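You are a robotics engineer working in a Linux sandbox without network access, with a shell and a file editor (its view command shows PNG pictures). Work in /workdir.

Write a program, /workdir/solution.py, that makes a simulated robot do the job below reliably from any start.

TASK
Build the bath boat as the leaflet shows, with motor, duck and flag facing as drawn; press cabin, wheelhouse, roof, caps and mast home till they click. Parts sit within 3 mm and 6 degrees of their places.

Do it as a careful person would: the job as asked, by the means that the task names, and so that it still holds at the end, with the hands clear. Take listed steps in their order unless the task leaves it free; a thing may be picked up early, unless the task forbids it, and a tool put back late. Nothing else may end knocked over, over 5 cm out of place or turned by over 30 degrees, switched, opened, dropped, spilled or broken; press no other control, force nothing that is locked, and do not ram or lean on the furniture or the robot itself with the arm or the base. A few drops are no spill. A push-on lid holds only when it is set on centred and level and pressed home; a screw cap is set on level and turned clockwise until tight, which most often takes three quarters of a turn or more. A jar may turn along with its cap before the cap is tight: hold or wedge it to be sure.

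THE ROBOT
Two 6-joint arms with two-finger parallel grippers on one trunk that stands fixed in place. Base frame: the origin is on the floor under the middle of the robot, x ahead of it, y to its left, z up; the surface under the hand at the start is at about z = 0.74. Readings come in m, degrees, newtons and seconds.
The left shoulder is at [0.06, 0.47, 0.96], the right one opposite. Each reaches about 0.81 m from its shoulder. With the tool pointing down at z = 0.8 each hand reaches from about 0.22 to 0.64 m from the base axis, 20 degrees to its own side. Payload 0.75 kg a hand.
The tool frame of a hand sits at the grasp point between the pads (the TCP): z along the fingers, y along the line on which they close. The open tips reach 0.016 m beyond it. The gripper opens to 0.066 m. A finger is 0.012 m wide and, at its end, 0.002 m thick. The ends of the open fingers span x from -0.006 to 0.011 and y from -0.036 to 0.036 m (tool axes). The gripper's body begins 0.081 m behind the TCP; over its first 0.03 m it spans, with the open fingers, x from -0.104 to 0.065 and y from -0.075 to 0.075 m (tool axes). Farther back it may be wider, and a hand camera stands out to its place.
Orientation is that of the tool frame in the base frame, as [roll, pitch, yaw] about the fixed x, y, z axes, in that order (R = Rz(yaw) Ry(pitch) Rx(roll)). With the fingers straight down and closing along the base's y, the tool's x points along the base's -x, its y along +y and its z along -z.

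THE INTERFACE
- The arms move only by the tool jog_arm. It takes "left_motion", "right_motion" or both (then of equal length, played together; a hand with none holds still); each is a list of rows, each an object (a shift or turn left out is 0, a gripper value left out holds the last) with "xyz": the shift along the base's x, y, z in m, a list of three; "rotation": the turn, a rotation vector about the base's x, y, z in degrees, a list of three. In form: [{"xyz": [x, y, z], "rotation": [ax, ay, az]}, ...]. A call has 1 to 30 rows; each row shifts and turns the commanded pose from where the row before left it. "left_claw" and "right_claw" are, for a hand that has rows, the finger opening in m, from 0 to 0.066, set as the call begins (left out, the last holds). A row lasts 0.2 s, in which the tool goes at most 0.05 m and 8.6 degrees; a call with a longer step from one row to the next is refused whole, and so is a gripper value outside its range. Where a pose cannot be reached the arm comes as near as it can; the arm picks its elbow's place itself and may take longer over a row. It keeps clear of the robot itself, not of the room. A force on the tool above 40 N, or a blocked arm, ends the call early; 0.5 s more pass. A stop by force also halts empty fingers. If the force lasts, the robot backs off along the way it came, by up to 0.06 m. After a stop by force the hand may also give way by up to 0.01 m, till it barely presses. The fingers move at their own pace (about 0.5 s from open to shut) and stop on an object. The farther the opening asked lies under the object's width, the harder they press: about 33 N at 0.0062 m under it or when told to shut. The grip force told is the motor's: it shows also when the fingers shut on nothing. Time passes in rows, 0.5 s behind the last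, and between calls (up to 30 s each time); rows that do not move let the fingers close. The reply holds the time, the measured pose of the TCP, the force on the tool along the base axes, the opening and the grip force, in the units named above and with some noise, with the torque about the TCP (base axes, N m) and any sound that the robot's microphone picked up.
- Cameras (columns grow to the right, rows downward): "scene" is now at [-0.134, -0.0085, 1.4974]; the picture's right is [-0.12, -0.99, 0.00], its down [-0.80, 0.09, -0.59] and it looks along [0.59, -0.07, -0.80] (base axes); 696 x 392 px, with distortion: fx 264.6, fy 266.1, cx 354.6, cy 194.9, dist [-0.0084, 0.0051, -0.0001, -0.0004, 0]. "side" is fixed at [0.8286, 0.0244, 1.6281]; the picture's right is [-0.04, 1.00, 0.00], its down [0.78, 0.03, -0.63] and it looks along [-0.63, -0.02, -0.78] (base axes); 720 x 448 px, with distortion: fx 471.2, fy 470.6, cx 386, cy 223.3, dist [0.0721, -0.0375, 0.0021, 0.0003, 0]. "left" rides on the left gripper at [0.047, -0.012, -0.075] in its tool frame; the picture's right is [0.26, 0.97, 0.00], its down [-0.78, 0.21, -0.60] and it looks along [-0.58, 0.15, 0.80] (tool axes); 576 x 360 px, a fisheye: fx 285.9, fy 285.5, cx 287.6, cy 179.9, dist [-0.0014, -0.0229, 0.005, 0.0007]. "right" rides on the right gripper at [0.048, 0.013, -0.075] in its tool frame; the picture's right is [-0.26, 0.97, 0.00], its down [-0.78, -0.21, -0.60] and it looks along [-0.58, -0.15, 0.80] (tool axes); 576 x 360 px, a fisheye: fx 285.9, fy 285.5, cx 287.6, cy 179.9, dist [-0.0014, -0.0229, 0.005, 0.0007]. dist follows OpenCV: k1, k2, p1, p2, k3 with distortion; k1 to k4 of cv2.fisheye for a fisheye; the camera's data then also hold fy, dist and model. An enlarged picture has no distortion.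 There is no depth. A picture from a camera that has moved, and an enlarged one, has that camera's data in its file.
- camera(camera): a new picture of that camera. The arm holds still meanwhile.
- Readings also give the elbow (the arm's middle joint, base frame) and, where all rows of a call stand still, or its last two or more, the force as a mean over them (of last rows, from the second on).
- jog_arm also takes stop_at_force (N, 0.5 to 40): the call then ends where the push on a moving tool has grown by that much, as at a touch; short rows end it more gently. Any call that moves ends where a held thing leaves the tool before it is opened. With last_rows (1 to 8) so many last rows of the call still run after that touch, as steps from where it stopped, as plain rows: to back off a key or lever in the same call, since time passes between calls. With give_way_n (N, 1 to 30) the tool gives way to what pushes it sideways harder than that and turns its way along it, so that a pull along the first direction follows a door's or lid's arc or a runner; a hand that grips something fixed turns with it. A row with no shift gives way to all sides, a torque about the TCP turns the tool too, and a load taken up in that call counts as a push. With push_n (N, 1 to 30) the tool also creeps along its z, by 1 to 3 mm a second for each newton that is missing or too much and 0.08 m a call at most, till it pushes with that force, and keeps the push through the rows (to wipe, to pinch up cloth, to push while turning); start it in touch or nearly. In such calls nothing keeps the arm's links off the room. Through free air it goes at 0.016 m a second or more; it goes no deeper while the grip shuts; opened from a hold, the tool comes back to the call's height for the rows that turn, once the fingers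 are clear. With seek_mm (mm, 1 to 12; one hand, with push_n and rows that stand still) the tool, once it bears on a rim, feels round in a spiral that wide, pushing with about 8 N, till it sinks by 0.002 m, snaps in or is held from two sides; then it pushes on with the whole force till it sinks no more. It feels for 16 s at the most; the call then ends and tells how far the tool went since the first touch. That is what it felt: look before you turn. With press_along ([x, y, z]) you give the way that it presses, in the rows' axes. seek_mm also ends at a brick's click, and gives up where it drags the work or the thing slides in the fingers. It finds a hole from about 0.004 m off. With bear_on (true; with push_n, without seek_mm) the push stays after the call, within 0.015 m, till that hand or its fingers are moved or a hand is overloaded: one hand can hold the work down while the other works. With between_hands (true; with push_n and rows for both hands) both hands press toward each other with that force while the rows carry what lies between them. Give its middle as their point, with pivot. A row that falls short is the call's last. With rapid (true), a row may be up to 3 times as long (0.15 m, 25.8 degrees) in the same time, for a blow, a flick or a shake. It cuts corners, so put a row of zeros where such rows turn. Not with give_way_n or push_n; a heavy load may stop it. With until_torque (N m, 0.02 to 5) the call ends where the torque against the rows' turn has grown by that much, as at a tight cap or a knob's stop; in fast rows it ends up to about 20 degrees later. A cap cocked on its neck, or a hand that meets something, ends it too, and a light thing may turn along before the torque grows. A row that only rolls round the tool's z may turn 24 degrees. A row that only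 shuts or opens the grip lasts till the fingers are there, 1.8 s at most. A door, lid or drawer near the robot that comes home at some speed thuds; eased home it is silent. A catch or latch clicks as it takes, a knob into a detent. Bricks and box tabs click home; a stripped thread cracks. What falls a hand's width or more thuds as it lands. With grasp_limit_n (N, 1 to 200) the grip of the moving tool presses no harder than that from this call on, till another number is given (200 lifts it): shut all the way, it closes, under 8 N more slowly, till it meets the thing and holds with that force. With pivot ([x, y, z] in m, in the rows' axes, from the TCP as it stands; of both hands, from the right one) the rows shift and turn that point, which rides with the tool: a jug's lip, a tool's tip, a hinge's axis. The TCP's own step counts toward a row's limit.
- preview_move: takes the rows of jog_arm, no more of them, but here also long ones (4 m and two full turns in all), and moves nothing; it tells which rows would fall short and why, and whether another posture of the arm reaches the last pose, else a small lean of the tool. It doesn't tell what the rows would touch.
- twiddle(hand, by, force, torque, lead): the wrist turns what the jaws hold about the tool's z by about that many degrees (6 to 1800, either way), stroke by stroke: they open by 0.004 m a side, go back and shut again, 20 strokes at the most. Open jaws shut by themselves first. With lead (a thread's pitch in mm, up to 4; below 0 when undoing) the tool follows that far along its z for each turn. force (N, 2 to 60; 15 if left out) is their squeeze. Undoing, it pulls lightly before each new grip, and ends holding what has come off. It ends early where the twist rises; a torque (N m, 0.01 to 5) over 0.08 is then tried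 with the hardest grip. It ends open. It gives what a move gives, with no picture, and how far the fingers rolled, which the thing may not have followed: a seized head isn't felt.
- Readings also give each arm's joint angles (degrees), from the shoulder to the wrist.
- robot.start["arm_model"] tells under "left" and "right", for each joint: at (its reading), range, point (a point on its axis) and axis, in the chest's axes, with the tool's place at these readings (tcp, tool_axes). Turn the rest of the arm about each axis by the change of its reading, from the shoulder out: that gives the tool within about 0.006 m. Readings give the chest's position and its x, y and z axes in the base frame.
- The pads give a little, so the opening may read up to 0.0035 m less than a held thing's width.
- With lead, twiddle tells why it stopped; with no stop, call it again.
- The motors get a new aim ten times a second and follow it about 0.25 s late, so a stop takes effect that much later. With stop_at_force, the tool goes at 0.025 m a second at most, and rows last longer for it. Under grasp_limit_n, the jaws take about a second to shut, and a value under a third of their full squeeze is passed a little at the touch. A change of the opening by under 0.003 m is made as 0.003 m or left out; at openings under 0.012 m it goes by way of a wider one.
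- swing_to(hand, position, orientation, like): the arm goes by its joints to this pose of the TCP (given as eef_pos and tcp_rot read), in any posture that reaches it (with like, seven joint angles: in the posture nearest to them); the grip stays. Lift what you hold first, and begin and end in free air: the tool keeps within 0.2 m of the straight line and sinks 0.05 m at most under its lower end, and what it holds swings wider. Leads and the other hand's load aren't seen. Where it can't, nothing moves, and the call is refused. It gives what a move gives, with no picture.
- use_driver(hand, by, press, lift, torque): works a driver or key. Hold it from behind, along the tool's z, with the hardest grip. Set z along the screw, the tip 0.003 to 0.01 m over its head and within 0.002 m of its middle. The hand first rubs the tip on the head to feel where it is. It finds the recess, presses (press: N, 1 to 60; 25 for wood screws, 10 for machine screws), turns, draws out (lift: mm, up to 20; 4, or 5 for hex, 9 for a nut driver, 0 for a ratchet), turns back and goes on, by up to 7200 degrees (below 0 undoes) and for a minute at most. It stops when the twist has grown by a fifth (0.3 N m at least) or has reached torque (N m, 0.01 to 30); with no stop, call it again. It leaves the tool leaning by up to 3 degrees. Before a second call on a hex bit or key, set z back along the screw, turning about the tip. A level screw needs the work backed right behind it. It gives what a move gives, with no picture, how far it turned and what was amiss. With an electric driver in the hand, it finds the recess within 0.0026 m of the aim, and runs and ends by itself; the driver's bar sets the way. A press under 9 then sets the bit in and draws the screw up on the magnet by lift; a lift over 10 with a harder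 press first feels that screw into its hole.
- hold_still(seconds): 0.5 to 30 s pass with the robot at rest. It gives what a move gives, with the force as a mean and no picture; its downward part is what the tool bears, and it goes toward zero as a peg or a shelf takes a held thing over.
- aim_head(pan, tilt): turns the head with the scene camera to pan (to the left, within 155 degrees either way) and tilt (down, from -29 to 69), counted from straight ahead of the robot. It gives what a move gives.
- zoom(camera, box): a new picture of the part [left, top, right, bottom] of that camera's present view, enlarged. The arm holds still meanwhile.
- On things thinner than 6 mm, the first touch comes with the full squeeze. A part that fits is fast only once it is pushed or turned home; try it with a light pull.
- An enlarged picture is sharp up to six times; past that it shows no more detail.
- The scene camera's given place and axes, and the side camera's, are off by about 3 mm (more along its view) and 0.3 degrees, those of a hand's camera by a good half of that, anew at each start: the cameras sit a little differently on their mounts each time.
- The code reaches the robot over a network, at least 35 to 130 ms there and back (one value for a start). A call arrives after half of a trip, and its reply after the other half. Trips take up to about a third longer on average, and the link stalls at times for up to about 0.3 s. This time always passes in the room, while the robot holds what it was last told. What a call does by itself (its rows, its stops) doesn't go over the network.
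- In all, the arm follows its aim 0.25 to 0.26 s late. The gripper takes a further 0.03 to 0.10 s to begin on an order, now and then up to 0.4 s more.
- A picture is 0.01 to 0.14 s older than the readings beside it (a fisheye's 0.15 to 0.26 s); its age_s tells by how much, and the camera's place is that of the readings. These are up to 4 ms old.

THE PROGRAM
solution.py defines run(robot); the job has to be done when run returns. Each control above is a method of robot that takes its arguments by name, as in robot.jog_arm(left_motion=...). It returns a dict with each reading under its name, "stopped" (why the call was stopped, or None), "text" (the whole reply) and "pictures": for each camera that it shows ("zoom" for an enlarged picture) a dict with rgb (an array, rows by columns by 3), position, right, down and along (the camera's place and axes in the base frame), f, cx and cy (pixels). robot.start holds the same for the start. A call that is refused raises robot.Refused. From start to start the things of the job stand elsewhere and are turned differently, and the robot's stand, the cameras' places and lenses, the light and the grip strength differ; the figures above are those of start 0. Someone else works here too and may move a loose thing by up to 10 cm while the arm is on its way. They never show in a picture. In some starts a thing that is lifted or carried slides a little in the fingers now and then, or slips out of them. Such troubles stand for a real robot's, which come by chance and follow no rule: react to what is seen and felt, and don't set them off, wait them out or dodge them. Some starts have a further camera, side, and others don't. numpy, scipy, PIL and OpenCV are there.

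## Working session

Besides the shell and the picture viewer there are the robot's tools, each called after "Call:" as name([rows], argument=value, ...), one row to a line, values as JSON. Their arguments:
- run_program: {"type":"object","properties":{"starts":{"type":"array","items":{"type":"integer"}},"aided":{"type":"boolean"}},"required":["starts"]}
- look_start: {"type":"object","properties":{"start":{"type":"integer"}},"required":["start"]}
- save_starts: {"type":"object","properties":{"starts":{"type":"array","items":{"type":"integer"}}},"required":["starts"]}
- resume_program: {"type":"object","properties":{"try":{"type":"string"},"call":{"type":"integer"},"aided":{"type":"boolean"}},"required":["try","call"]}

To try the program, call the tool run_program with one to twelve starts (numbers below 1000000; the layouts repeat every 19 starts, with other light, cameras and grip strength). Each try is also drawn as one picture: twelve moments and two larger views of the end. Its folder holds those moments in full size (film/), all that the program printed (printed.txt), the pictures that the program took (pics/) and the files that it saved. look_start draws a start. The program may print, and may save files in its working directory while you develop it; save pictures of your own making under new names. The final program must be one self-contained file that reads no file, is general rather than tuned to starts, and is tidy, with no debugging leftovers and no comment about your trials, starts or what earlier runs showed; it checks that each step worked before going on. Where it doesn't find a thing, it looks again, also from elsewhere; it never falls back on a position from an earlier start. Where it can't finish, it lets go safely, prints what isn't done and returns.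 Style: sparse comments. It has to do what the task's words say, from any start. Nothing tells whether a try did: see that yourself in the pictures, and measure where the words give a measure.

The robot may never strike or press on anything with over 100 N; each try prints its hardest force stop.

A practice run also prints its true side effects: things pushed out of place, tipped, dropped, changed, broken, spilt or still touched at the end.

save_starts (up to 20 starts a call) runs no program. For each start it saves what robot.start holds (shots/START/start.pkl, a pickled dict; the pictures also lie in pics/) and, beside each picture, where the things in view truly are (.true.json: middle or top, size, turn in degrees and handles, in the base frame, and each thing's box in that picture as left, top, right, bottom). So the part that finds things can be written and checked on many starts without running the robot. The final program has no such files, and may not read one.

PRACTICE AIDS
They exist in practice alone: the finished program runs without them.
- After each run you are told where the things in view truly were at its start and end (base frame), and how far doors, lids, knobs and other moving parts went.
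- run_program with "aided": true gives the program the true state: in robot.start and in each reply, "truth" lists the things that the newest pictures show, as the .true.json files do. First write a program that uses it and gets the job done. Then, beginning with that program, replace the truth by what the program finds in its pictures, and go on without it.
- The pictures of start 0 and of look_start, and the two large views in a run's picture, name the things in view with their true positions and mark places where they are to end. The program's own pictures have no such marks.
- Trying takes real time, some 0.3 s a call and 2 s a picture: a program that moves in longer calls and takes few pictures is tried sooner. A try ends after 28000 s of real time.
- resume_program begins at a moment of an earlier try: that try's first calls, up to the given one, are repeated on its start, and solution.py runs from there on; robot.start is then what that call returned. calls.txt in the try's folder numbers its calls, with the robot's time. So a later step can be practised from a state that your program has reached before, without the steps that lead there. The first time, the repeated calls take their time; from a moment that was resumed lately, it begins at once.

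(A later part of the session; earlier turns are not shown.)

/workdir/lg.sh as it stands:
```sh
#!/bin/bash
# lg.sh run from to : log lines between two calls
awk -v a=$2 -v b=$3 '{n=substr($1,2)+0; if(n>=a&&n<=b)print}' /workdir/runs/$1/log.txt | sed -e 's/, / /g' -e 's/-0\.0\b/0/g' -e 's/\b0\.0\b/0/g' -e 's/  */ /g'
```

Call:
run_program(starts=[0,3,7,10], aided=true)

```text
start 0: the program ran to its end; ended at 1322 s after 796 calls; force stops 2, the hardest at 40 N; side effects: none; picture: runs/016_start0/film.png
truly, at the start (base frame, m): toy boat hull middle [0.431, -0.016, 0.763], turned 97.0 degrees; ballast weight middle [0.375, 0.171, 0.763], turned -109.0 degrees; clockwork motor middle [0.302, 0.204, 0.764], turned -26.0 degrees; paddle wheel middle [0.444, 0.457, 0.772], turned 146.0 degrees; upper deck middle [0.228, 0.321, 0.759], turned -91.0 degrees; duck captain middle [0.43, 0.297, 0.761], turned 144.0 degrees; boat funnel middle [0.369, -0.294, 0.766], turned -28.0 degrees; boat funnel middle [0.406, -0.494, 0.751], turned 168.0 degrees; toy life ring middle [0.248, -0.459, 0.753], turned 162.0 degrees; boat cabin middle [0.311, 0.308, 0.776], turned -81.0 degrees; wheelhouse middle [0.428, 0.199, 0.765], turned -44.0 degrees; wheelhouse roof middle [0.273, -0.228, 0.755], turned 166.0 degrees; funnel cap middle [0.417, -0.202, 0.751], turned -83.0 degrees; funnel cap middle [0.464, -0.303, 0.754], turned 78.0 degrees; flag mast middle [0.361, -0.385, 0.754], turned 106.0 degrees; boat parts board middle [0.322, 0.273, 0.747], turned -91.0 degrees
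truly, at the end (base frame, m): toy boat hull middle [0.298, -0.015, 0.763], turned -91.0 degrees; ballast weight middle [0.298, -0.033, 0.769], turned 145.0 degrees; clockwork motor middle [0.299, 0.015, 0.77], turned -91.0 degrees; paddle wheel middle [0.296, 0.096, 0.774], turned 89.0 degrees; upper deck middle [0.228, 0.321, 0.759], turned -91.0 degrees; duck captain middle [0.43, 0.297, 0.761], turned 144.0 degrees; boat funnel middle [0.369, -0.294, 0.766], turned -28.0 degrees; boat funnel middle [0.406, -0.494, 0.751], turned 168.0 degrees; toy life ring middle [0.248, -0.459, 0.753], turned 162.0 degrees; boat cabin middle [0.298, -0.008, 0.81], turned -91.0 degrees; wheelhouse middle [0.428, 0.199, 0.765], turned -41.0 degrees; wheelhouse roof middle [0.273, -0.228, 0.755], turned 166.0 degrees; funnel cap middle [0.417, -0.202, 0.751], turned -83.0 degrees; funnel cap middle [0.464, -0.303, 0.754], turned 78.0 degrees; flag mast middle [0.361, -0.385, 0.754], turned 106.0 degrees; boat trim board middle [0.33, -0.335, 0.752], turned -90.0 degrees
FAILED the cabin is not in place: out of reach
The boat is not finished: the cabin is not in place: out of reach
done 3 calls 796 looks 109 real 1248s cpu 48s

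start 3: the program ran to its end; ended at 1365 s after 848 calls; force stops 0; side effects: none; picture: runs/016_start3/film.png
truly, at the start (base frame, m): toy boat hull middle [0.471, 0.05, 0.763], turned -104.0 degrees; ballast weight middle [0.394, 0.329, 0.763], turned -93.0 degrees; clockwork motor middle [0.461, 0.479, 0.756], turned -90.0 degrees; paddle wheel middle [0.478, 0.307, 0.775], turned -129.0 degrees; upper deck middle [0.285, 0.37, 0.759], turned -90.0 degrees; duck captain middle [0.398, 0.267, 0.761], turned -80.0 degrees; boat funnel middle [0.397, -0.345, 0.766], turned -21.0 degrees; boat funnel middle [0.409, -0.151, 0.758], turned 2.0 degrees; toy life ring middle [0.365, -0.395, 0.753], turned -68.0 degrees; boat cabin middle [0.376, 0.443, 0.776], turned -89.0 degrees; wheelhouse middle [0.32, 0.195, 0.764], turned -90.0 degrees; wheelhouse roof middle [0.481, -0.214, 0.755], turned 126.0 degrees; funnel cap middle [0.321, -0.206, 0.754], turned -12.0 degrees; funnel cap middle [0.436, -0.417, 0.754], turned -89.0 degrees; flag mast middle [0.511, -0.33, 0.76], turned 103.0 degrees; boat trim board middle [0.372, -0.293, 0.752], turned -91.0 degrees
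truly, at the end (base frame, m): toy boat hull middle [0.287, 0.011, 0.763], turned -91.0 degrees; ballast weight middle [0.287, -0.007, 0.769], turned 78.0 degrees; clockwork motor middle [0.287, 0.041, 0.77], turned -91.0 degrees; paddle wheel middle [0.288, 0.123, 0.774], turned 89.0 degrees; upper deck middle [0.285, 0.37, 0.759], turned -90.0 degrees; duck captain middle [0.398, 0.267, 0.761], turned -80.0 degrees; boat funnel middle [0.397, -0.345, 0.766], turned -21.0 degrees; boat funnel middle [0.409, -0.151, 0.758], turned 2.0 degrees; toy life ring middle [0.365, -0.395, 0.753], turned -68.0 degrees; boat cabin middle [0.287, 0.019, 0.81], turned -91.0 degrees; wheelhouse middle [0.32, 0.195, 0.764], turned -90.0 degrees; wheelhouse roof middle [0.481, -0.214, 0.755], turned 126.0 degrees; funnel cap middle [0.321, -0.206, 0.754], turned -12.0 degrees; funnel cap middle [0.436, -0.417, 0.754], turned -89.0 degrees; flag mast middle [0.511, -0.33, 0.76], turned 103.0 degrees; boat parts board middle [0.38, 0.326, 0.747], turned -90.0 degrees
FAILED the cabin is not in place: the cabin has slid in the fingers
The boat is not finished: the cabin is not in place: the cabin has slid in the fingers
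done 3 calls 848 looks 114 real 1259s cpu 53s

start 7: the program ran to its end; ended at 1606 s after 994 calls; force stops 0; side effects: none; picture: runs/016_start7/film.png
truly, at the start (base frame, m): toy boat hull middle [0.373, 0.024, 0.763], turned -85.0 degrees; ballast weight middle [0.413, 0.235, 0.763], turned 163.0 degrees; clockwork motor middle [0.259, 0.169, 0.752], turned 165.0 degrees; paddle wheel middle [0.417, 0.379, 0.775], turned 19.0 degrees; upper deck middle [0.217, 0.372, 0.759], turned -94.0 degrees; duck captain middle [0.27, 0.243, 0.761], turned -67.0 degrees; boat funnel middle [0.366, -0.202, 0.766], turned 39.0 degrees; boat funnel middle [0.432, -0.234, 0.766], turned -59.0 degrees; toy life ring middle [0.271, -0.18, 0.753], turned 178.0 degrees; boat cabin middle [0.307, 0.366, 0.787], turned -94.0 degrees; wheelhouse middle [0.321, 0.221, 0.765], turned -106.0 degrees; wheelhouse roof middle [0.335, -0.331, 0.755], turned -122.0 degrees; funnel cap middle [0.423, -0.358, 0.754], turned 18.0 degrees; funnel cap middle [0.411, -0.304, 0.754], turned 172.0 degrees; flag mast middle [0.29, -0.401, 0.746], turned -80.0 degrees; boat parts board middle [0.309, 0.321, 0.747], turned -94.0 degrees
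truly, at the end (base frame, m): toy boat hull middle [0.283, -0.007, 0.763], turned -60.0 degrees; ballast weight middle [0.293, -0.022, 0.769], turned -4.0 degrees; clockwork motor middle [0.268, 0.018, 0.77], turned -60.0 degrees; paddle wheel middle [0.228, 0.09, 0.774], turned -60.0 degrees; upper deck middle [0.197, 0.376, 0.759], turned -98.0 degrees; duck captain middle [0.27, 0.243, 0.761], turned -67.0 degrees; boat funnel middle [0.366, -0.202, 0.766], turned 39.0 degrees; boat funnel middle [0.432, -0.234, 0.766], turned -59.0 degrees; toy life ring middle [0.271, -0.18, 0.753], turned 178.0 degrees; boat cabin middle [0.28, -0.001, 0.81], turned -60.0 degrees; wheelhouse middle [0.304, 0.228, 0.765], turned -179.0 degrees; wheelhouse roof middle [0.335, -0.331, 0.755], turned -122.0 degrees; funnel cap middle [0.423, -0.358, 0.754], turned 18.0 degrees; funnel cap middle [0.411, -0.304, 0.754], turned 172.0 degrees; flag mast middle [0.29, -0.401, 0.746], turned -80.0 degrees; boat parts board middle [0.309, 0.321, 0.747], turned -94.0 degrees
FAILED the cabin is not in place: the cabin has slid in the fingers
The boat is not finished: the cabin is not in place: the cabin has slid in the fingers
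done 3 calls 994 looks 136 real 1554s cpu 60s

start 10: the program ran to its end; ended at 1184 s after 733 calls; force stops 6, the hardest at 40 N; side effects: none; picture: runs/016_start10/film.png
truly, at the start (base frame, m): toy boat hull middle [0.464, 0.044, 0.763], turned 115.0 degrees; ballast weight middle [0.471, 0.48, 0.751], turned 4.0 degrees; clockwork motor middle [0.527, 0.336, 0.764], turned -66.0 degrees; paddle wheel middle [0.51, 0.248, 0.775], turned 101.0 degrees; upper deck middle [0.316, 0.364, 0.759], turned -88.0 degrees; duck captain middle [0.447, 0.237, 0.761], turned 141.0 degrees; boat funnel middle [0.347, -0.325, 0.766], turned -1.0 degrees; boat funnel middle [0.515, -0.432, 0.751], turned -179.0 degrees; toy life ring middle [0.444, -0.152, 0.751], turned -177.0 degrees; boat cabin middle [0.389, 0.442, 0.776], turned -105.0 degrees; wheelhouse middle [0.362, 0.239, 0.765], turned 93.0 degrees; wheelhouse roof middle [0.43, -0.408, 0.755], turned 43.0 degrees; funnel cap middle [0.384, -0.232, 0.754], turned 117.0 degrees; funnel cap middle [0.526, -0.279, 0.754], turned -128.0 degrees; flag mast middle [0.404, -0.335, 0.754], turned 17.0 degrees; boat parts board middle [0.412, 0.321, 0.747], turned -88.0 degrees
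truly, at the end (base frame, m): toy boat hull middle [0.343, -0.02, 0.763], turned -89.0 degrees; ballast weight middle [0.471, 0.48, 0.751], turned 4.0 degrees; clockwork motor middle [0.342, 0.01, 0.77], turned -89.0 degrees; paddle wheel middle [0.341, 0.092, 0.774], turned 91.0 degrees; upper deck middle [0.316, 0.364, 0.759], turned -88.0 degrees; duck captain middle [0.447, 0.237, 0.761], turned 141.0 degrees; boat funnel middle [0.347, -0.325, 0.766], turned -1.0 degrees; boat funnel middle [0.515, -0.432, 0.751], turned -179.0 degrees; toy life ring middle [0.444, -0.152, 0.751], turned -177.0 degrees; boat cabin middle [0.343, -0.012, 0.81], turned -89.0 degrees; wheelhouse middle [0.362, 0.239, 0.765], turned 97.0 degrees; wheelhouse roof middle [0.43, -0.408, 0.755], turned 43.0 degrees; funnel cap middle [0.384, -0.232, 0.754], turned 117.0 degrees; funnel cap middle [0.526, -0.279, 0.754], turned -128.0 degrees; flag mast middle [0.404, -0.335, 0.754], turned 17.0 degrees; boat parts board middle [0.412, 0.321, 0.747], turned -88.0 degrees
FAILED the ballast is not in place: no way to take the ballast to its place
FAILED the cabin is not in place: stopped in row 5 (right hand): the force on the tool passed its limit at 40 N (the readings are from after the stop); the commanded pose is now the measured one
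The boat is not finished: the cabin is not in place: stopped in row 5 (right hand): the force on the tool passed its limit at 40 N (the readings are from after the stop); the commanded pose is now the measured one
done 2 calls 733 looks 94 real 1155s cpu 45s
```

```bash
cd /workdir; for s in 0 3 7 10; do echo == $s; grep -E "STEP|TROUBLE|SITS|TEXT|PLAN|ENGAGED" runs/016_start$s/log.txt | cut -c1-170 | head -32; done
```

```text
== 0
[77] TROUBLE the hull has slid in the fingers
[95] STEP 0 motor call 95
[95] PLAN motor left final True cost 0.8 lean 0->0 w24 goal [0.285, 0.015, 0.754]  t 0
[149]   ENGAGED aside [0.9 0.  0. ]
[157] SITS motor True [0.0, 0.0, 0.1] [-0.0, -0.1, 0.1]
[157] STEP 1 ballast call 157
[157] PLAN ballast left final True cost 0.8 lean 0->0 w22 goal [0.285, -0.035, 0.754]  t 0
[191]   ENGAGED aside [0. 0. 0.]
[199] SITS ballast True [-0.4, -0.2, 0.2] [0.3, 0.1, 0.0]
[199] STEP 2 paddle wheel call 199
[199] PLAN paddle wheel left final False cost 4.6 lean 42->20 w6 goal [0.34, 0.2, 0.775]  t 0
[234] PLAN paddle wheel left final True cost 0.3 lean 7->0 w44 goal [0.285, 0.097, 0.774]  t 0
[252] TROUBLE the paddle wheel has slid in the fingers
[252] PLAN paddle wheel left final True cost 0.0 lean 0->2 w44 goal [0.285, 0.097, 0.774] hold t 0
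[268]   ENGAGED aside [0. 0. 0.]
[276] SITS paddle wheel True [0.0, 0.3, 0.1] [-0.4, -0.0, -0.3]
[276] STEP 3 cabin call 276
[276] PLAN cabin left final False cost 5.8 lean 30->60 w38 goal [0.32, 0.3, 0.748]  t 0
[305] PLAN cabin left final True cost 0.0 lean 0->0 w56 goal [0.284, -0.01, 0.77]  t 0
[324] TROUBLE the cabin has slid in the fingers
[324] PLAN cabin left final True cost 0.0 lean 0->1 w56 goal [0.284, -0.01, 0.77] hold t 0
[340]   ENGAGED aside [0. 0. 0.]
[359] TROUBLE the cabin does not go in
[359] PLAN cabin left final True cost 1.5 lean 0->1 w56 goal [0.284, -0.01, 0.77] hold t 629.4
[376]   ENGAGED aside [0. 0. 0.]
[380]    TEXT None ['heard: snap']
[392] SITS cabin True [-0.1, 0.2, 0.6] [-0.0, -0.0, 0.1]
[392] PLAN cabin right final True cost 0.0 lean 0->0 w56 goal [0.286, -0.016, 0.77]  t 0
[426]   ENGAGED aside [0. 0. 0.]
[443] SITS cabin True [-0.2, 0.0, 0.4] [-0.1, 0.0, -0.1]
[443] PLAN cabin right final True cost 0.0 lean 0->0 w56 goal [0.286, -0.016, 0.77]  t 0
[474]   ENGAGED aside [0. 0. 0.]
== 3
[88] STEP 0 motor call 88
[88] PLAN motor left final False cost 5.8 lean 50->40 w24 goal [0.42, 0.16, 0.74]  t 0
[120] PLAN motor left final True cost 0.8 lean 0->0 w24 goal [0.3, 0.029, 0.754]  t 0
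[153]   ENGAGED aside [0. 0. 0.]
[161] SITS motor True [-0.2, -0.2, 0.0] [0.1, -0.3, -0.3]
[161] STEP 1 ballast call 161
[161] PLAN ballast left final True cost 0.8 lean 1->0 w22 goal [0.299, -0.017, 0.754]  t 0
[195]   ENGAGED aside [0. 0. 0.]
[204] SITS ballast True [0.2, -0.3, 0.3] [-0.2, -0.5, 0.0]
[204] STEP 2 paddle wheel call 204
[204] PLAN paddle wheel left final True cost 0.3 lean 1->0 w44 goal [0.298, 0.118, 0.774]  t 0
[208] PLAN paddle wheel left final True cost 0.3 lean 1->0 w44 goal [0.298, 0.118, 0.774]  t 0
[249]   ENGAGED aside [0. 0. 0.]
[256] SITS paddle wheel True [0.1, -1.6, 0.1] [0.3, 0.0, -0.3]
[256] STEP 3 cabin call 256
[256] PLAN cabin left final False cost 7.1 lean 0->0 w38 goal [0.52, 0.174, 0.768]  t 0
[289] PLAN cabin left final False cost 4.6 lean 40->50 w38 goal [0.38, 0.34, 0.748]  t 0
[310] TROUBLE the cabin has slid in the fingers
[310] PLAN cabin left final False cost 3.7 lean 50->50 w38 goal [0.38, 0.34, 0.748] hold t 0
[325] PLAN cabin left final True cost 0.0 lean 0->0 w56 goal [0.296, 0.018, 0.77]  t 0
[362]   ENGAGED aside [0. 0. 0.]
[373]    TEXT None ['heard: snap']
[384] SITS cabin True [-0.4, 0.1, 0.5] [-0.0, -0.1, 0.0]
[384] PLAN cabin left final True cost 0.0 lean 0->0 w56 goal [0.294, 0.019, 0.77]  t 0
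[416]   ENGAGED aside [0. 0. 0.]
[433] SITS cabin True [-0.1, 0.1, 0.6] [0.0, -0.1, 0.0]
[433] PLAN cabin left final True cost 0.0 lean 0->0 w56 goal [0.293, 0.02, 0.77]  t 0
[473]   ENGAGED aside [0. 0. 0.]
[490] SITS cabin True [-0.2, 0.1, 0.6] [0.0, -0.1, 0.0]
[490] PLAN cabin left final True cost 0.0 lean 0->0 w56 goal [0.293, 0.02, 0.77]  t 0
[523]   ENGAGED aside [0. 0. 0.]
[540] SITS cabin True [-0.1, -0.0, 0.6] [0.1, -0.1, -0.0]
== 7
[89] STEP 0 motor call 89
[89] PLAN motor left final False cost 8.9 lean 0->0 w32 goal [0.43, 0.124, 0.752]  t 0
[122] PLAN motor left final False cost 5.6 lean 40->50 w32 goal [0.43, 0.14, 0.74]  t 0
[131]    TEXT None ["left hand out of reach, approached as far as the arm can: row 16 (row 16: the arm would meet the robot's body; short by 0.011 m and 2.0 degrees)"]
[131] TROUBLE out of reach
[134] PLAN motor left final False cost 7.9 lean 0->0 w32 goal [0.372, 0.304, 0.76]  t 237.9
[139] TROUBLE the motor is not where it was
[151] PLAN motor left final False cost 8.0 lean 0->0 w32 goal [0.372, 0.304, 0.76]  t 0
[194] PLAN motor left final False cost 5.4 lean 40->50 w32 goal [0.43, 0.14, 0.74]  t 0
[225] PLAN motor left final True cost 0.8 lean 0->0 w32 goal [0.285, 0.028, 0.754]  t 0
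[269]   ENGAGED aside [0. 0. 0.]
[275] SITS motor True [-0.3, -0.2, 0.1] [0.3, 0.4, 0.3]
[275] STEP 1 ballast call 275
[275] PLAN ballast left final True cost 0.8 lean 0->0 w22 goal [0.308, -0.011, 0.754]  t 0
[310]   ENGAGED aside [0. 0. 0.]
[320] SITS ballast True [0.4, 0.2, 0.1] [0.0, 0.1, 0.0]
[320] STEP 2 paddle wheel call 320
[320] PLAN paddle wheel left final True cost 0.3 lean 6->0 w44 goal [0.24, 0.105, 0.774]  t 0
[352]   ENGAGED aside [0. 0. 0.]
[359] SITS paddle wheel True [-0.1, -0.7, -0.1] [-0.4, -0.0, -0.4]
[359] STEP 3 cabin call 359
[359] PLAN cabin left final True cost 0.8 lean 0->0 w56 goal [0.292, 0.015, 0.769]  t 0
[391]   ENGAGED aside [0. 0. 0.]
[401]    TEXT None ['heard: snap']
[413] SITS cabin True [-0.0, -0.1, 0.9] [0.1, -0.0, -0.0]
[413] PLAN cabin left final True cost 0.0 lean 0->0 w56 goal [0.291, 0.014, 0.77]  t 0
[445]   ENGAGED aside [0. 0. 0.]
[462] SITS cabin True [0.1, -0.1, 0.7] [0.0, -0.1, 0.0]
[462] PLAN cabin left final True cost 0.0 lean 0->0 w56 goal [0.289, 0.015, 0.77]  t 0
[489]   ENGAGED aside [0. 0. 0.]
[506] SITS cabin True [0.1, -0.1, 0.7] [0.1, -0.1, -0.0]
[506] PLAN cabin left final True cost 0.0 lean 0->0 w56 goal [0.29, 0.01, 0.77]  t 0
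== 10
[95] STEP 0 motor call 95
[95] PLAN motor left final True cost 0.8 lean 0->0 w24 goal [0.329, 0.028, 0.754]  t 0
[127]   ENGAGED aside [0. 0. 0.]
[134] SITS motor True [0.4, 0.0, -0.0] [-0.1, -0.2, -0.0]
[134] STEP 1 ballast call 134
[134] TROUBLE no way to take the ballast to its place
[134] TROUBLE no way to take the ballast to its place
[134] TROUBLE no way to take the ballast to its place
[134] TROUBLE no way to take the ballast to its place
[134] TROUBLE no way to take the ballast to its place
[134] TROUBLE no way to take the ballast to its place
[134] TROUBLE no way to take the ballast to its place
[134] TROUBLE no way to take the ballast to its place
[134] TROUBLE no way to take the ballast to its place
[134] TROUBLE no way to take the ballast to its place
[134] TROUBLE no way to take the ballast to its place
[134] TROUBLE no way to take the ballast to its place
[134] TROUBLE no way to take the ballast to its place
[134] TROUBLE no way to take the ballast to its place
[134] TROUBLE the ballast is not in place: no way to take the ballast to its place
[134] STEP 2 paddle wheel call 134
[134] PLAN paddle wheel left final True cost 0.3 lean 0->0 w44 goal [0.328, 0.11, 0.774]  t 0
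[138] PLAN paddle wheel left final True cost 0.3 lean 1->0 w44 goal [0.328, 0.11, 0.774]  t 0
[170]   ENGAGED aside [0. 0. 0.]
[178] SITS paddle wheel True [-0.1, 0.3, -0.0] [0.1, -0.0, -0.3]
[178] STEP 3 cabin call 178
[178] PLAN cabin left final False cost 5.7 lean 40->50 w38 goal [0.48, 0.3, 0.748]  t 0
[213] PLAN cabin left final True cost 0.0 lean 0->0 w56 goal [0.329, 0.005, 0.77]  t 0
[245]   ENGAGED aside [0. 0. 0.]
[251]    TEXT None ['heard: snap']
[253]    TEXT stopped in row 4 (left hand): the force on the tool passed its limit at 40 N (the readings are from after the stop); the commanded pose is now the measured 
[253] TROUBLE stopped in row 4 (left hand): the force on the tool passed its limit at 40 N (the readings are from after the stop); the commanded pose is now the measured 
```

```bash
cd /workdir; ./lg.sh 016_start0 334 384 | grep -v "fit \|LOOK\|= " | cut -c1-150; echo; ./lg.sh 016_start3 358 376 | grep -E "press|shake|snap|ENG" | cut -c1-150;  echo; ./lg.sh 016_start7 389 403 | grep -E "press|shake|snap|ENG" | cut -c1-150; echo;  ./lg.sh 016_start10 243 253 | grep -E "press|shake|snap|ENG" | cut -c1-150
```

```text
[334] l go p[0.2831 -0.0121 0.8052] off [-0.7 1.6 -5.0] [0.4 0.2 0] F [2 -4 3] w54.8 q 0++---
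[334] miss [0.8 -1.9 3.7] [0.1 0.1 0.1] h 8.3
[335] l go p[0.2838 -0.0135 0.8085] off [-0.1 0.5 -0.3] [0.1 0.1 0.4] F [-7 15 0] w54.8 q 0+--++
[335] miss [0.2 -0.5 0.3] [-0.1 -0.1 -0.4] h 11.7
[336] in hand [-0.1 -0.2 3.5] [-0.2 -1.0 0]
[336] ENGAGE entry 8.0
[337] l go p[0.2848 -0.0135 0.8082] off [0.7 0.6 2.0] [-0.2 -0.1 -0.2] F [3 -8 0] w54.8 q +-+-00
[337] miss [-0.8 -0.5 -1.4] [0 0 0.2] h 11.4
[338] l go p[0.2839 -0.013 0.8043] off [-0.2 0.9 -2.7] [0.4 0.1 0.1] F [-1 2 2] w54.8 q 0++---
[338] miss [0.2 -1.1 2.5] [-0.2 -0.3 -0.1] h 7.5
[339] l go p[0.2853 -0.0159 0.8099] off [1.1 -1.9 3.6] [-0.3 -0.2 0] F [-4 9 -2] w54.8 q 000-0+
[339] miss [-1.3 2.0 -3.0] [0.2 -0.1 -0.1] h 13.0
[340] l go p[0.2845 -0.0154 0.8024] off [0.4 -1.7 1.2] [-0.3 -0.2 0] F [6 -13 3] w54.8 T q 00+-0+
[340] miss [-0.6 1.8 -1.4] [0.8 0.1 -0.1] h 5.4
[340] ENGAGED aside [0. 0. 0.]
[341] l go p[0.2845 -0.0155 0.8007] off [0.7 -2.0 3.6] [-0.4 -0.1 0.1] F [7 -15 6] w54.8 T q 00++-+
[341] miss [-0.7 2.1 -3.8] [1.1 0.3 -0.1] h 3.8
[342] l go p[0.2845 -0.0155 0.8008] off [0.7 -2.1 3.7] [-0.5 -0.2 -0.3] F [0 0 2] w54.8 T q 00++0-
[342] miss [-0.8 2.2 -3.9] [1.5 0.5 0.3] h 3.9
[343] shake 0.002 [4.0 -12.0 3.0] h 3.8 [-0.4 2.2] 
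[344] l go p[0.2841 -0.0152 0.8009] off [0.4 -2.2 3.6] [-0.8 -0.3 -0.2] F [7 -15 5] w54.8 T q 000++-
[344] miss [-0.5 2.2 -3.9] [2.0 0.7 0.1] h 3.9
[345] shake 0.002 [-2.0 6.0 1.0] h 4.6 [-0.4 2.6] 
[346] l go p[0.2846 -0.0169 0.8018] off [0.6 -3.0 4.8] [-0.9 -0.3 0.1] F [-6 13 5] w54.8 T q 0+-+++
[346] miss [-0.7 3.3 -4.8] [0.9 0.3 -0.1] h 4.8
[347] shake 0.002 [1.0 -4.0 6.0] h 3.9 [-0.8 4.9] 
[348] press 10 [0.8 -1.0 10.4 0.3 0.5 0] h 4.0 [-0.9 5.0] w54.8 
[349] press 16 [-0.4 1.9 14.8 -0.2 -0.3 0] h 4.1 [-1.0 5.1] w54.8 
[350] press 22 [-2.8 6.3 18.7 -0.2 0 0] h 4.1 [-1.0 5.2] w54.8 
[351] press 27 [0.2 0 23.4 -0.3 -0.4 0] h 4.1 [-1.0 5.0] w54.8 
[352] press 31 [2.5 -7.5 31.6 0.1 -0.1 0] h 4.1 [-1.0 4.9] w54.8 
[353] press 34 [2.6 -4.4 35.4 0.2 0.3 0] h 4.1 [-1.0 5.2] w54.8 
[354] press 36 [-2.6 4.0 34.6 0.4 0.2 0] h 4.0 [-1.1 5.3] w54.8 
[355] press 36 [3.6 -7.7 36.8 0.3 0.2 0] h 3.9 [-1.1 5.3] w54.8 
[356] press 36 [-0.2 1.1 36.6 0.4 0.3 0] h 3.7 [-1.1 5.9] w54.8 
[357] press 2 [-4.0 8.3 6.7 0.4 0.2 0] h 3.6 [-1.6 6.9] w54.8 
[358] l go p[0.2854 -0.0201 0.8047] off [0 0.2 -0.8] [-0.1 0 -0.1] F [-5 10 -2] w54.8 q 00-0+-
[358] miss [0 -0.1 1.9] [-0.4 -0.2 0] h 7.7
[359] l go p[0.285 -0.0193 0.8204] off [-0.4 0.9 -3.1] [0.5 0.2 0] F [0 0 -6] w54.8 q 0--00-
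[359] miss [0.3 -1.0 3.2] [-0.4 -0.2 0] h 23.4
[359] TROUBLE the cabin does not go in
[359] PLAN cabin left final True cost 1.5 lean 0->1 w56 goal [0.284 -0.01 0.77] hold t 629.4
[359] PUT cabin
[360] l go p[0.285 -0.0177 0.8438] off [0.1 1.5 -1.0] [0.4 -0.1 0.2] F [-1 1 -6] w54.8 q [-66 46 60 3 76 24]
[361] l go p[0.2851 -0.0151 0.8451] off [1.1 -1.1 0.2] [-0.4 -0.1 0.2] F [7 -17 -3] w54.8 q [-66 46 60 3 76 24]
[362] l go p[0.2846 -0.0132 0.8333] off [0.7 0.7 0.5] [0.3 0.2 -0.2] F [1 -1 3] w54.8 q [-66 47 61 3 76 25]
[364] in hand [0 -0.9 6.3] [0.1 -0.2 -0.7]
[365] l go p[0.2856 -0.0154 0.8278] off [1.1 -1.2 5.4] [-0.6 -0.1 0.2] F [3 -6 2] w54.8 q --++-+
[365] miss [-1.2 1.6 -5.1] [-0.2 0.2 -0.1] h 28.1
[366] l go p[0.2831 -0.0108 0.8136] off [-1.2 2.8 -6.4] [0.4 0.2 -0.1] F [2 -4 3] w54.8 q 0+0-0+
[366] miss [1.3 -3.1 6.1] [-0.4 0 0.1] h 13.9
[367] l go p[0.2835 -0.0134 0.8203] off [-0.9 0.3 0.8] [0.3 0.1 0] F [-4 10 -2] w54.8 q +0--0-
[367] miss [1.0 -0.4 -0.6] [-0.4 -0.1 0.1] h 20.6
[368] in hand [0.1 -0.9 6.2] [0.1 0.1 -0.8]
[369] l go p[0.284 -0.0152 0.8178] off [-0.5 -1.4 3.3] [-0.6 -0.2 -0.1] F [3 -8 1] w54.8 q +-+-0+
[369] miss [0.4 1.7 -3.1] [0.2 0.1 0.1] h 18.1
[370] l go p[0.2832 -0.0125 0.8076] off [-1.2 0.9 -4.8] [0.5 0.2 -0.1] F [1 -5 7] w54.8 q +++0-+
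[370] miss [1.3 -1.2 4.0] [-0.1 -0.1 0.1] h 8.0
[371] l go p[0.2842 -0.0132 0.8116] off [-0.1 0.5 0.3] [0.3 0.1 -0.1] F [-2 5 -1] w54.8 q 00-+0-
[371] miss [0.2 -0.6 0] [-0.4 0 0.2] h 12.0
[372] in hand [0.2 -0.6 5.0] [-0.1 0.4 -0.5]
[372] ENGAGE entry 8.0
[373] l go p[0.2838 -0.0134 0.8073] off [-0.5 0.2 -1.2] [0 0 0] F [7 -16 -4] w54.8 q +-+--+
[373] miss [0.5 -0.2 1.2] [0 0 0] h 8.8
[374] l go p[0.2837 -0.0129 0.8079] off [-0.4 0.6 -0.5] [0.2 0 0] F [1 -3 -6] w54.8 q +-00-+
[374] miss [0.5 -0.7 0.6] [-0.1 0 0] h 9.4
[375] l go p[0.2842 -0.0131 0.8085] off [0 0.4 0] [0.1 0 0] F [3 -6 -5] w54.8 q 0-0+-0
[375] miss [0 -0.5 0] [0 0.1 0] h 10.0
[376] l go p[0.2841 -0.0141 0.804] off [0 -0.9 1.0] [-0.3 0 -0.1] F [5 -10 0] w54.8 T q 00+00-
[376] miss [0 1.0 -1.4] [0.9 0.3 0] h 5.4
[376] ENGAGED aside [0. 0. 0.]
[377] l go p[0.2844 -0.0125 0.7988] off [0.6 0.2 0] [0 -0.1 0] F [5 -13 2] w54.8 T q 00+0--
[377] miss [-0.5 -0.5 -0.2] [1.0 0.6 0] h 0.2
[378] press 10 [-2.3 5.6 0.6 0.2 0 0] h 0.5 [-1.6 3.7] w54.8 
[379] press 16 [2.9 -5.3 12.1 -0.2 0.3 0] h 0 [-1.4 3.3] w54.8 
[380] TEXT None ['heard: snap']
[380] press 22 [5.2 -8.6 19.0 0.3 0.6 0] h -1.5 [-1.8 3.5] w54.8 
[381] press 27 [-0.3 2.7 25.2 0.4 0.4 -0.1] h -1.6 [-1.9 3.8] w54.8 
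[382] press 31 [3.6 -7.2 30.5 -0.2 -0.3 0.1] h -1.6 [-1.9 3.8] w54.8 
[383] press 34 [-3.2 6.8 29.8 0.4 0.2 0] h -1.7 [-2.0 4.0] w54.8 
[384] press 36 [2.5 -4.8 37.1 0.2 0.3 0] h -1.7 [-2.0 3.9] w54.8 

[360] shake 0.0015 [2.0 -4.0 -2.0] h 6.9 [-0.5 2.3] 
[362] shake 0.003 [0 0 -2.0] h 5.2 [-0.4 0.6] 
[362] ENGAGED aside [0. 0. 0.]
[365] shake 0.002 [-1.0 1.0 -2.0] h 2.8 [0.2 2.9] 
[367] shake 0.002 [2.0 -3.0 -2.0] h 2.6 [1.1 2.7] 
[369] shake 0.002 [-1.0 2.0 -2.0] h 2.9 [1.8 1.2] 
[370] press 10 [-0.1 0.4 3.5 -0.2 0 0] h 2.2 [2.4 -0.2] w54.9 
[371] press 16 [5.5 -10.0 15.7 0.3 0.3 0] h 1.7 [2.6 -0.3] w54.9 
[372] press 22 [-0.1 -0.8 16.8 0.4 0.2 0] h 1.4 [2.2 0.4] w54.9 
[373] TEXT None ['heard: snap']
[373] press 27 [-2.1 4.4 22.8 -0.2 0.3 0] h 0.5 [2.1 0.2] w54.9 
[374] press 31 [3.9 -6.8 30.8 0.2 0.2 0] h 0.4 [2.1 0] w54.9 
[375] press 34 [-2.8 5.1 30.8 0 -0.1 0] h 0.4 [2.0 0.1] w54.9 
[376] press 36 [3.3 -7.1 33.6 0.2 0.1 0.1] h 0.2 [2.1 -0.2] w54.9 

[391] ENGAGED aside [0. 0. 0.]
[394] shake 0.002 [3.0 -6.0 0] h 2.7 [2.4 -4.8] 
[396] shake 0.002 [1.0 -3.0 0] h 2.8 [2.6 -3.6] 
[398] shake 0.002 [-2.0 5.0 3.0] h 3.0 [0 1.5] 
[399] press 10 [0.3 -0.8 7.2 -0.4 -0.2 0] h 2.3 [0 0.7] w54.8 
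[400] press 16 [-1.7 3.8 15.4 -0.3 0 0] h 2.1 [-0.2 0.6] w54.8 
[401] TEXT None ['heard: snap']
[401] press 22 [3.6 -7.1 18.8 0 0 0] h 1.3 [0.2 0] w54.8 
[402] press 27 [-2.0 5.1 24.4 0 0 0] h 1.3 [0.1 0] w54.8 
[403] press 31 [4.0 -7.4 32.0 0 0.1 0] h 1.3 [0 -0.1] w54.8 

[245] ENGAGED aside [0. 0. 0.]
[247] press 10 [-2.9 5.5 9.0 0.1 0.3 0] h 0.9 [0.6 -0.7] w54.8 
[248] press 16 [7.2 -12.8 17.0 0.4 0.1 0] h 0.5 [1.0 -0.8] w54.8 
[249] press 22 [2.2 -3.0 19.2 0.6 0.4 0] h 0.4 [-0.5 1.1] w54.8 
[250] press 27 [-2.5 4.6 20.9 0.3 0.1 0] h 0.3 [-0.5 1.1] w54.8 
[251] TEXT None ['heard: snap']
[251] press 31 [3.2 -5.9 29.4 0.2 0.4 0] h -0.9 [-0.2 1.0] w54.8 
[252] press 34 [-2.6 5.5 30.5 0 0.3 0] h -0.9 [-0.2 1.0] w54.8 
```

```bash
cd /workdir; ./lg.sh 016_start0 96 192 | grep -E " go |shake|ENG" | cut -c1-120 | sed -e 's/p\[[^]]*\]//' 
```

```text
[96] r go  off [0.6 3.8 1.1] [0.1 0 -0.3] F [0 0 -6] w65.9 q [61 39 61 10 85 -119]
[97] r go  off [-0.8 0.5 2.0] [1.4 -3.6 0.4] F [7 1 4] w65.9 q [1 -34 117 1 93 1]
[98] l go  off [-3.1 -1.6 -2.8] [-0.3 0 0.1] F [-4 5 0] w65.9 q [-48 8 108 2 66 -23]
[99] l go  off [-4.3 4.1 -2.7] [0.4 0.3 -0.5] F [1 -2 4] w65.9 q [-48 18 116 3 48 -22]
[101] l go  off [-0.5 1.0 -0.2] [0.3 0.5 0] F [-6 6 2] w65.9 q 0+-0-0
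[103] l go  off [1.2 0.7 -1.3] [-0.2 -0.1 0.3] F [1 0 4] w34.0 q -+0+0-
[105] l go  off [-1.1 1.1 0.9] [0.2 0.1 0.1] F [0 1 4] w34.0 q -+00-+
[106] l go  off [-0.7 1.1 -0.4] [0.2 0.3 -0.3] F [-1 0 4] w34.0 q -+0+-+
[107] l go  off [-0.5 0.8 0] [0.2 0 0.7] F [1 0 0] w34.0 q 000--+
[108] l go  off [-0.9 -0.4 0.4] [-0.2 -0.1 0.1] F [0 -1 4] w34.0 q +++-0+
[109] l go  off [0.3 -1.1 0.1] [0 0 0.1] F [-4 3 4] w34.0 q ++-0-+
[110] l go  off [-0.9 0 -0.8] [-0.2 0.1 0.2] F [3 -4 -2] w34.0 q 00+++-
[112] l go  off [0 0.4 -0.1] [0.1 0 0] F [-1 2 -7] w22.9 q 0-00+0
[113] l go  off [1.1 -1.1 1.2] [-0.3 -0.2 -0.2] F [2 -2 -7] w22.9 q 0-0-+0
[114] l go  off [1.8 -2.7 1.4] [-0.1 -0.2 0] F [0 1 -7] w22.9 q [-48 16 113 2 52 -22]
[115] l go  off [1.1 4.1 -5.5] [0.8 0.6 0.4] F [-5 11 0] w22.9 q [-64 41 71 2 71 26]
[116] l go  off [0.4 0.3 0.1] [-0.1 0.2 0.1] F [1 -2 3] w22.9 q [-64 41 72 2 69 26]
[118] l go  off [-1.0 0.7 -2.2] [0.3 0.2 0] F [-1 2 3] w22.9 q -+++--
[119] l go  off [0.8 -2.4 -0.6] [-0.4 -0.1 -0.1] F [-3 6 2] w22.9 q 0+-+--
[120] l go  off [-0.4 2.1 -1.5] [0.4 0.1 -0.1] F [4 -9 -1] w22.9 q 00+++-
[122] l go  off [-1.1 -1.1 2.7] [-0.5 0.2 -0.1] F [3 -9 0] w22.9 q +-+0--
[123] l go  off [-1.0 0.4 -0.6] [0 0.3 -0.2] F [2 -3 4] w22.9 q 00++--
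[124] l go  off [1.0 -0.4 -1.3] [0 -0.2 -0.2] F [-1 3 2] w22.9 q 0+0+--
[125] ENGAGE entry 16.0
[126] l go  off [-1.6 0.4 1.9] [-0.1 0.2 0.3] F [-1 2 -1] w22.9 q +-+00+
[127] l go  off [-0.2 1.7 -5.1] [0.5 0.1 -0.1] F [-1 2 3] w22.9 q 0+++-+
[128] l go  off [1.6 -1.7 2.4] [-0.1 -0.3 0.3] F [-6 14 0] w22.9 q 0+0-0+
[129] l go  off [0.5 -2.1 4.5] [-0.7 -0.2 0] F [-3 7 5] w22.9 T q 0+000+
[130] l go  off [0.4 -1.8 5.6] [-0.5 -0.3 0] F [-3 7 6] w22.9 T q ++0+++
[131] shake 0.0015 [-7.0 12.0 6.0] h 16.8 [-1.0 3.4] 
[132] l go  off [1.5 -3.1 5.7] [-0.6 -0.2 -0.1] F [6 -12 6] w22.9 T q 00++--
[133] shake 0.003 [2.0 -6.0 2.0] h 16.6 [1.4 1.5] 
[134] l go  off [0.7 -1.6 0.9] [-0.2 -0.2 -0.1] F [-4 7 -3] w22.9 q +0-0++
[136] l go  off [0.5 -0.5 1.9] [0.1 0 0] F [7 -15 -3] w22.9 q +-+0-+
[137] l go  off [-1.0 1.2 -2.0] [0.1 0.2 0.1] F [0 -1 -2] w22.9 q 00+-0+
[138] l go  off [0 -0.6 1.2] [0 0.1 0.1] F [-4 8 -3] w22.9 q 00-+0+
[139] l go  off [0.9 -2.4 4.5] [-0.3 -0.2 -0.3] F [5 -10 5] w22.9 T q 00++--
[140] l go  off [0.7 -2.0 5.9] [-0.6 -0.4 0.1] F [2 -4 11] w22.9 T q +++0++
[141] shake 0.0015 [-1.0 1.0 8.0] h 16.9 [-0.8 2.6] 
[142] l go  off [0.7 -2.2 5.9] [-0.7 -0.3 -0.1] F [0 0 8] w22.9 T q 0+0++-
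[143] shake 0.003 [1.0 -3.0 9.0] h 16.6 [-1.1 5.0] 
[144] l go  off [-0.5 0 -1.1] [-0.2 0 0] F [-3 6 -3] w22.9 q +0-0+-
[146] l go  off [-0.5 -0.4 2.6] [-0.3 -0.2 -0.1] F [3 -7 0] w22.9 q +-+0-+
[147] l go  off [-0.5 1.4 -1.9] [0.3 -0.1 -0.2] F [1 -2 3] w22.9 q +0++--
[148] l go  off [-1.1 0.4 -1.9] [0.3 0.4 0.1] F [-6 13 1] w22.9 q 0+-0--
[149] l go  off [-0.8 0.8 0.2] [0.1 0.2 0] F [-5 11 2] w22.9 T q 0+-+--
[149] ENGAGED aside [0.9 0. 0. ]
[150] l go  off [-0.1 -0.3 2.4] [-0.3 -0.1 0.1] F [1 -1 3] w22.9 T q 0+-+00
[151] l go  off [-0.5 0.3 1.1] [0 0.1 0.2] F [-1 3 3] w22.9 T q 0+0+-+
[152] l go  off [-0.5 0.2 1.1] [0.1 0.1 0.1] F [0 -1 7] w22.9 T q 0+0+-0
[154] l go  off [-2.1 2.6 -3.8] [0.2 0.4 0.1] F [-3 6 -3] w33.8 q 00-0+-
[155] l go  off [0.5 -0.4 0.6] [0.3 0 0.1] F [2 -5 -5] w33.8 q 0--+0+
[158] l go  off [-0.4 2.9 -1.3] [0.2 0.3 -0.1] F [-1 1 -6] w65.7 q [-65 42 70 3 71 25]
[159] l go  off [0.5 0 3.8] [-0.3 -0.3 -0.1] F [9 -9 -3] w65.7 q [-44 27 95 3 59 16]
[160] l go  off [-2.0 0.1 -1.6] [0.1 0.2 0.1] F [1 -1 4] w65.7 q [-44 29 96 3 57 16]
[162] l go  off [-1.4 1.0 -0.4] [0 0.1 0.1] F [-4 4 3] w65.7 q ++++-+
[164] l go  off [3.2 -2.5 1.1] [-0.4 -0.6 -0.1] F [-4 5 3] w31.7 q 0+--0+
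[166] l go  off [-1.0 0.9 -1.1] [0.1 0.3 -0.2] F [2 -2 4] w31.7 q +++---
[167] l go  off [-0.1 -0.3 -0.4] [0 0.1 0] F [2 -2 -1] w31.7 q 000+--
[168] l go  off [0.8 -0.9 0.7] [-0.3 -0.3 0] F [-1 1 4] w31.7 q 0+0+0-
[169] l go  off [0 0.1 0.4] [0 0 -0.1] F [2 -1 4] w31.7 q 0+0+-+
[171] l go  off [-1.5 1.5 -2.2] [0.4 0.4 0.3] F [4 -4 -7] w20.8 q 0-000-
[172] l go  off [-0.4 1.4 -1.6] [0.3 0.2 0] F [3 -3 -7] w20.8 q 0-0-++
[173] l go  off [1.1 -1.1 -0.2] [-0.2 -0.2 -0.2] F [-1 1 -7] w20.8 q [-44 27 95 3 60 16]
[174] l go  off [-0.4 3.5 -2.7] [2.2 0.4 1.1] F [-8 19 -1] w20.8 q [-67 51 50 3 82 97]
[175] l go  off [-0.3 0.7 -0.7] [0.2 -0.1 -0.3] F [9 -20 -3] w20.8 q [-67 51 53 2 78 99]
[178] l go  off [-0.5 -2.5 5.7] [-0.5 -0.1 0] F [3 -8 1] w20.8 q +-+--+
[179] l go  off [-0.1 0.4 -5.1] [0.1 0.1 -0.1] F [1 -4 2] w20.8 q ++++00
[180] l go  off [-0.6 -0.7 0] [-0.3 0.1 -0.1] F [-8 18 0] w20.8 q 0+--+-
[183] l go  off [1.1 1.4 -1.0] [0.4 -0.2 0] F [-5 12 0] w20.8 q ++0--+
[184] l go  off [0.7 -1.2 1.6] [-0.4 -0.2 0] F [1 -3 2] w20.8 q 0+0-0+
[185] l go  off [-0.2 0.2 0.2] [0 0.1 0] F [-3 6 1] w20.8 q 0+00++
[187] ENGAGE entry 16.0
[188] l go  off [0 -0.4 4.8] [-0.1 -0.1 0.1] F [4 -9 1] w20.8 q +-+--+
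[189] l go  off [-0.5 1.2 -2.1] [0.4 0.3 -0.3] F [4 -11 0] w20.8 q 0-++-0
[190] l go  off [0.3 0.6 -2.0] [0.1 0 0.1] F [-1 2 -1] w20.8 q 0-0---
[191] l go  off [-1.0 1.1 -2.8] [0.4 0.2 -0.3] F [2 -4 3] w20.8 T q 00+0--
[191] ENGAGED aside [0. 0. 0.]
[192] l go  off [-1.1 2.7 -2.2] [0.6 0.2 -0.3] F [-2 4 5] w20.8 T q 0000--
```

```bash
cd /workdir; ls runs/016_start0 | grep -v look | head -30; sed -n 130,133p runs/016_start0/calls.txt | cut -c1-400; ls exp; cat exp/sys.py; ls runs | tail -22 | tr '\n' ' '
```

```text
calls.txt
ck00.pkl
ck01.pkl
ck02.pkl
ck03.pkl
film
film.png
log.txt
over0018.jpg
pics
printed.txt
solution.py
130 225.1 s jog_arm
131 229.5 s jog_arm
132 231.7 s jog_arm
133 236.1 s jog_arm
all.py
collect.py
ctl.py
e_fit_old.py
ik.py
limit.py
pmodels.py
rig.py
survey.py
sys.py
tiny.py
tour.py
def run(robot):
    b = Bench(robot); out = []
    rel = Relief([(STAND, np.eye(4)), (UNSEEN, np.eye(4))])
    L, R = b.arms
    R.fly(pose([0.36, -0.25, 0.92], rz(.5) @ DOWN), rel, 0)
    L.fly(pose([0.325, 0.04, 0.90], rz(1.5) @ DOWN), rel, 0)
    def both(steps, tag=''):
        k = {}
        for a in b.arms:
            rows = []
            for s in steps:
                a.order = a.order + np.array(s) * DEG
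                T = a.kin.forward(a.order); d = gap(a.command, T); a.command = T
                rows.append({'xyz': d[:3].tolist(), 'rotation': np.degrees(d[3:]).tolist()})
            k[a.name + '_motion'] = rows
        r = robot.jog_arm(**k)
        for a in b.arms:
            a.read(r); out.append((tag, a.name, a.order, a.tool.q, {k.split('_', 1)[-1] if k != 'time_s' else k: v for k, v in r.items() if k.startswith(a.name) or k == 'time_s'}))
    E = np.eye(6); Z = E[0] * 0
    both([E[3] * 1.5 + E[4] * 1.5], 'in')
    for j in (3, 4):
        for _ in range(20): both([E[j] * .1, Z], f'{j}plain')
        for _ in range(20): both([E[j] * .1 + E[5] * 1.2, Z, -E[5] * 1.2, Z], f'{j}flush')
        for _ in range(20): both([E[j] * -.1, Z], f'{j}back')
    pickle.dump(out, open('out.pkl', 'wb'))
008_start11 008_start12 008_start13 008_start14 008_start15 008_start16 008_start17 008_start18 009_start0 009_start10 010_start0 010_start10 011_start0 012_start0 012_start1 013_start0 014_start0 015_start0 016_start0 016_start10 016_start3 016_start7 
```

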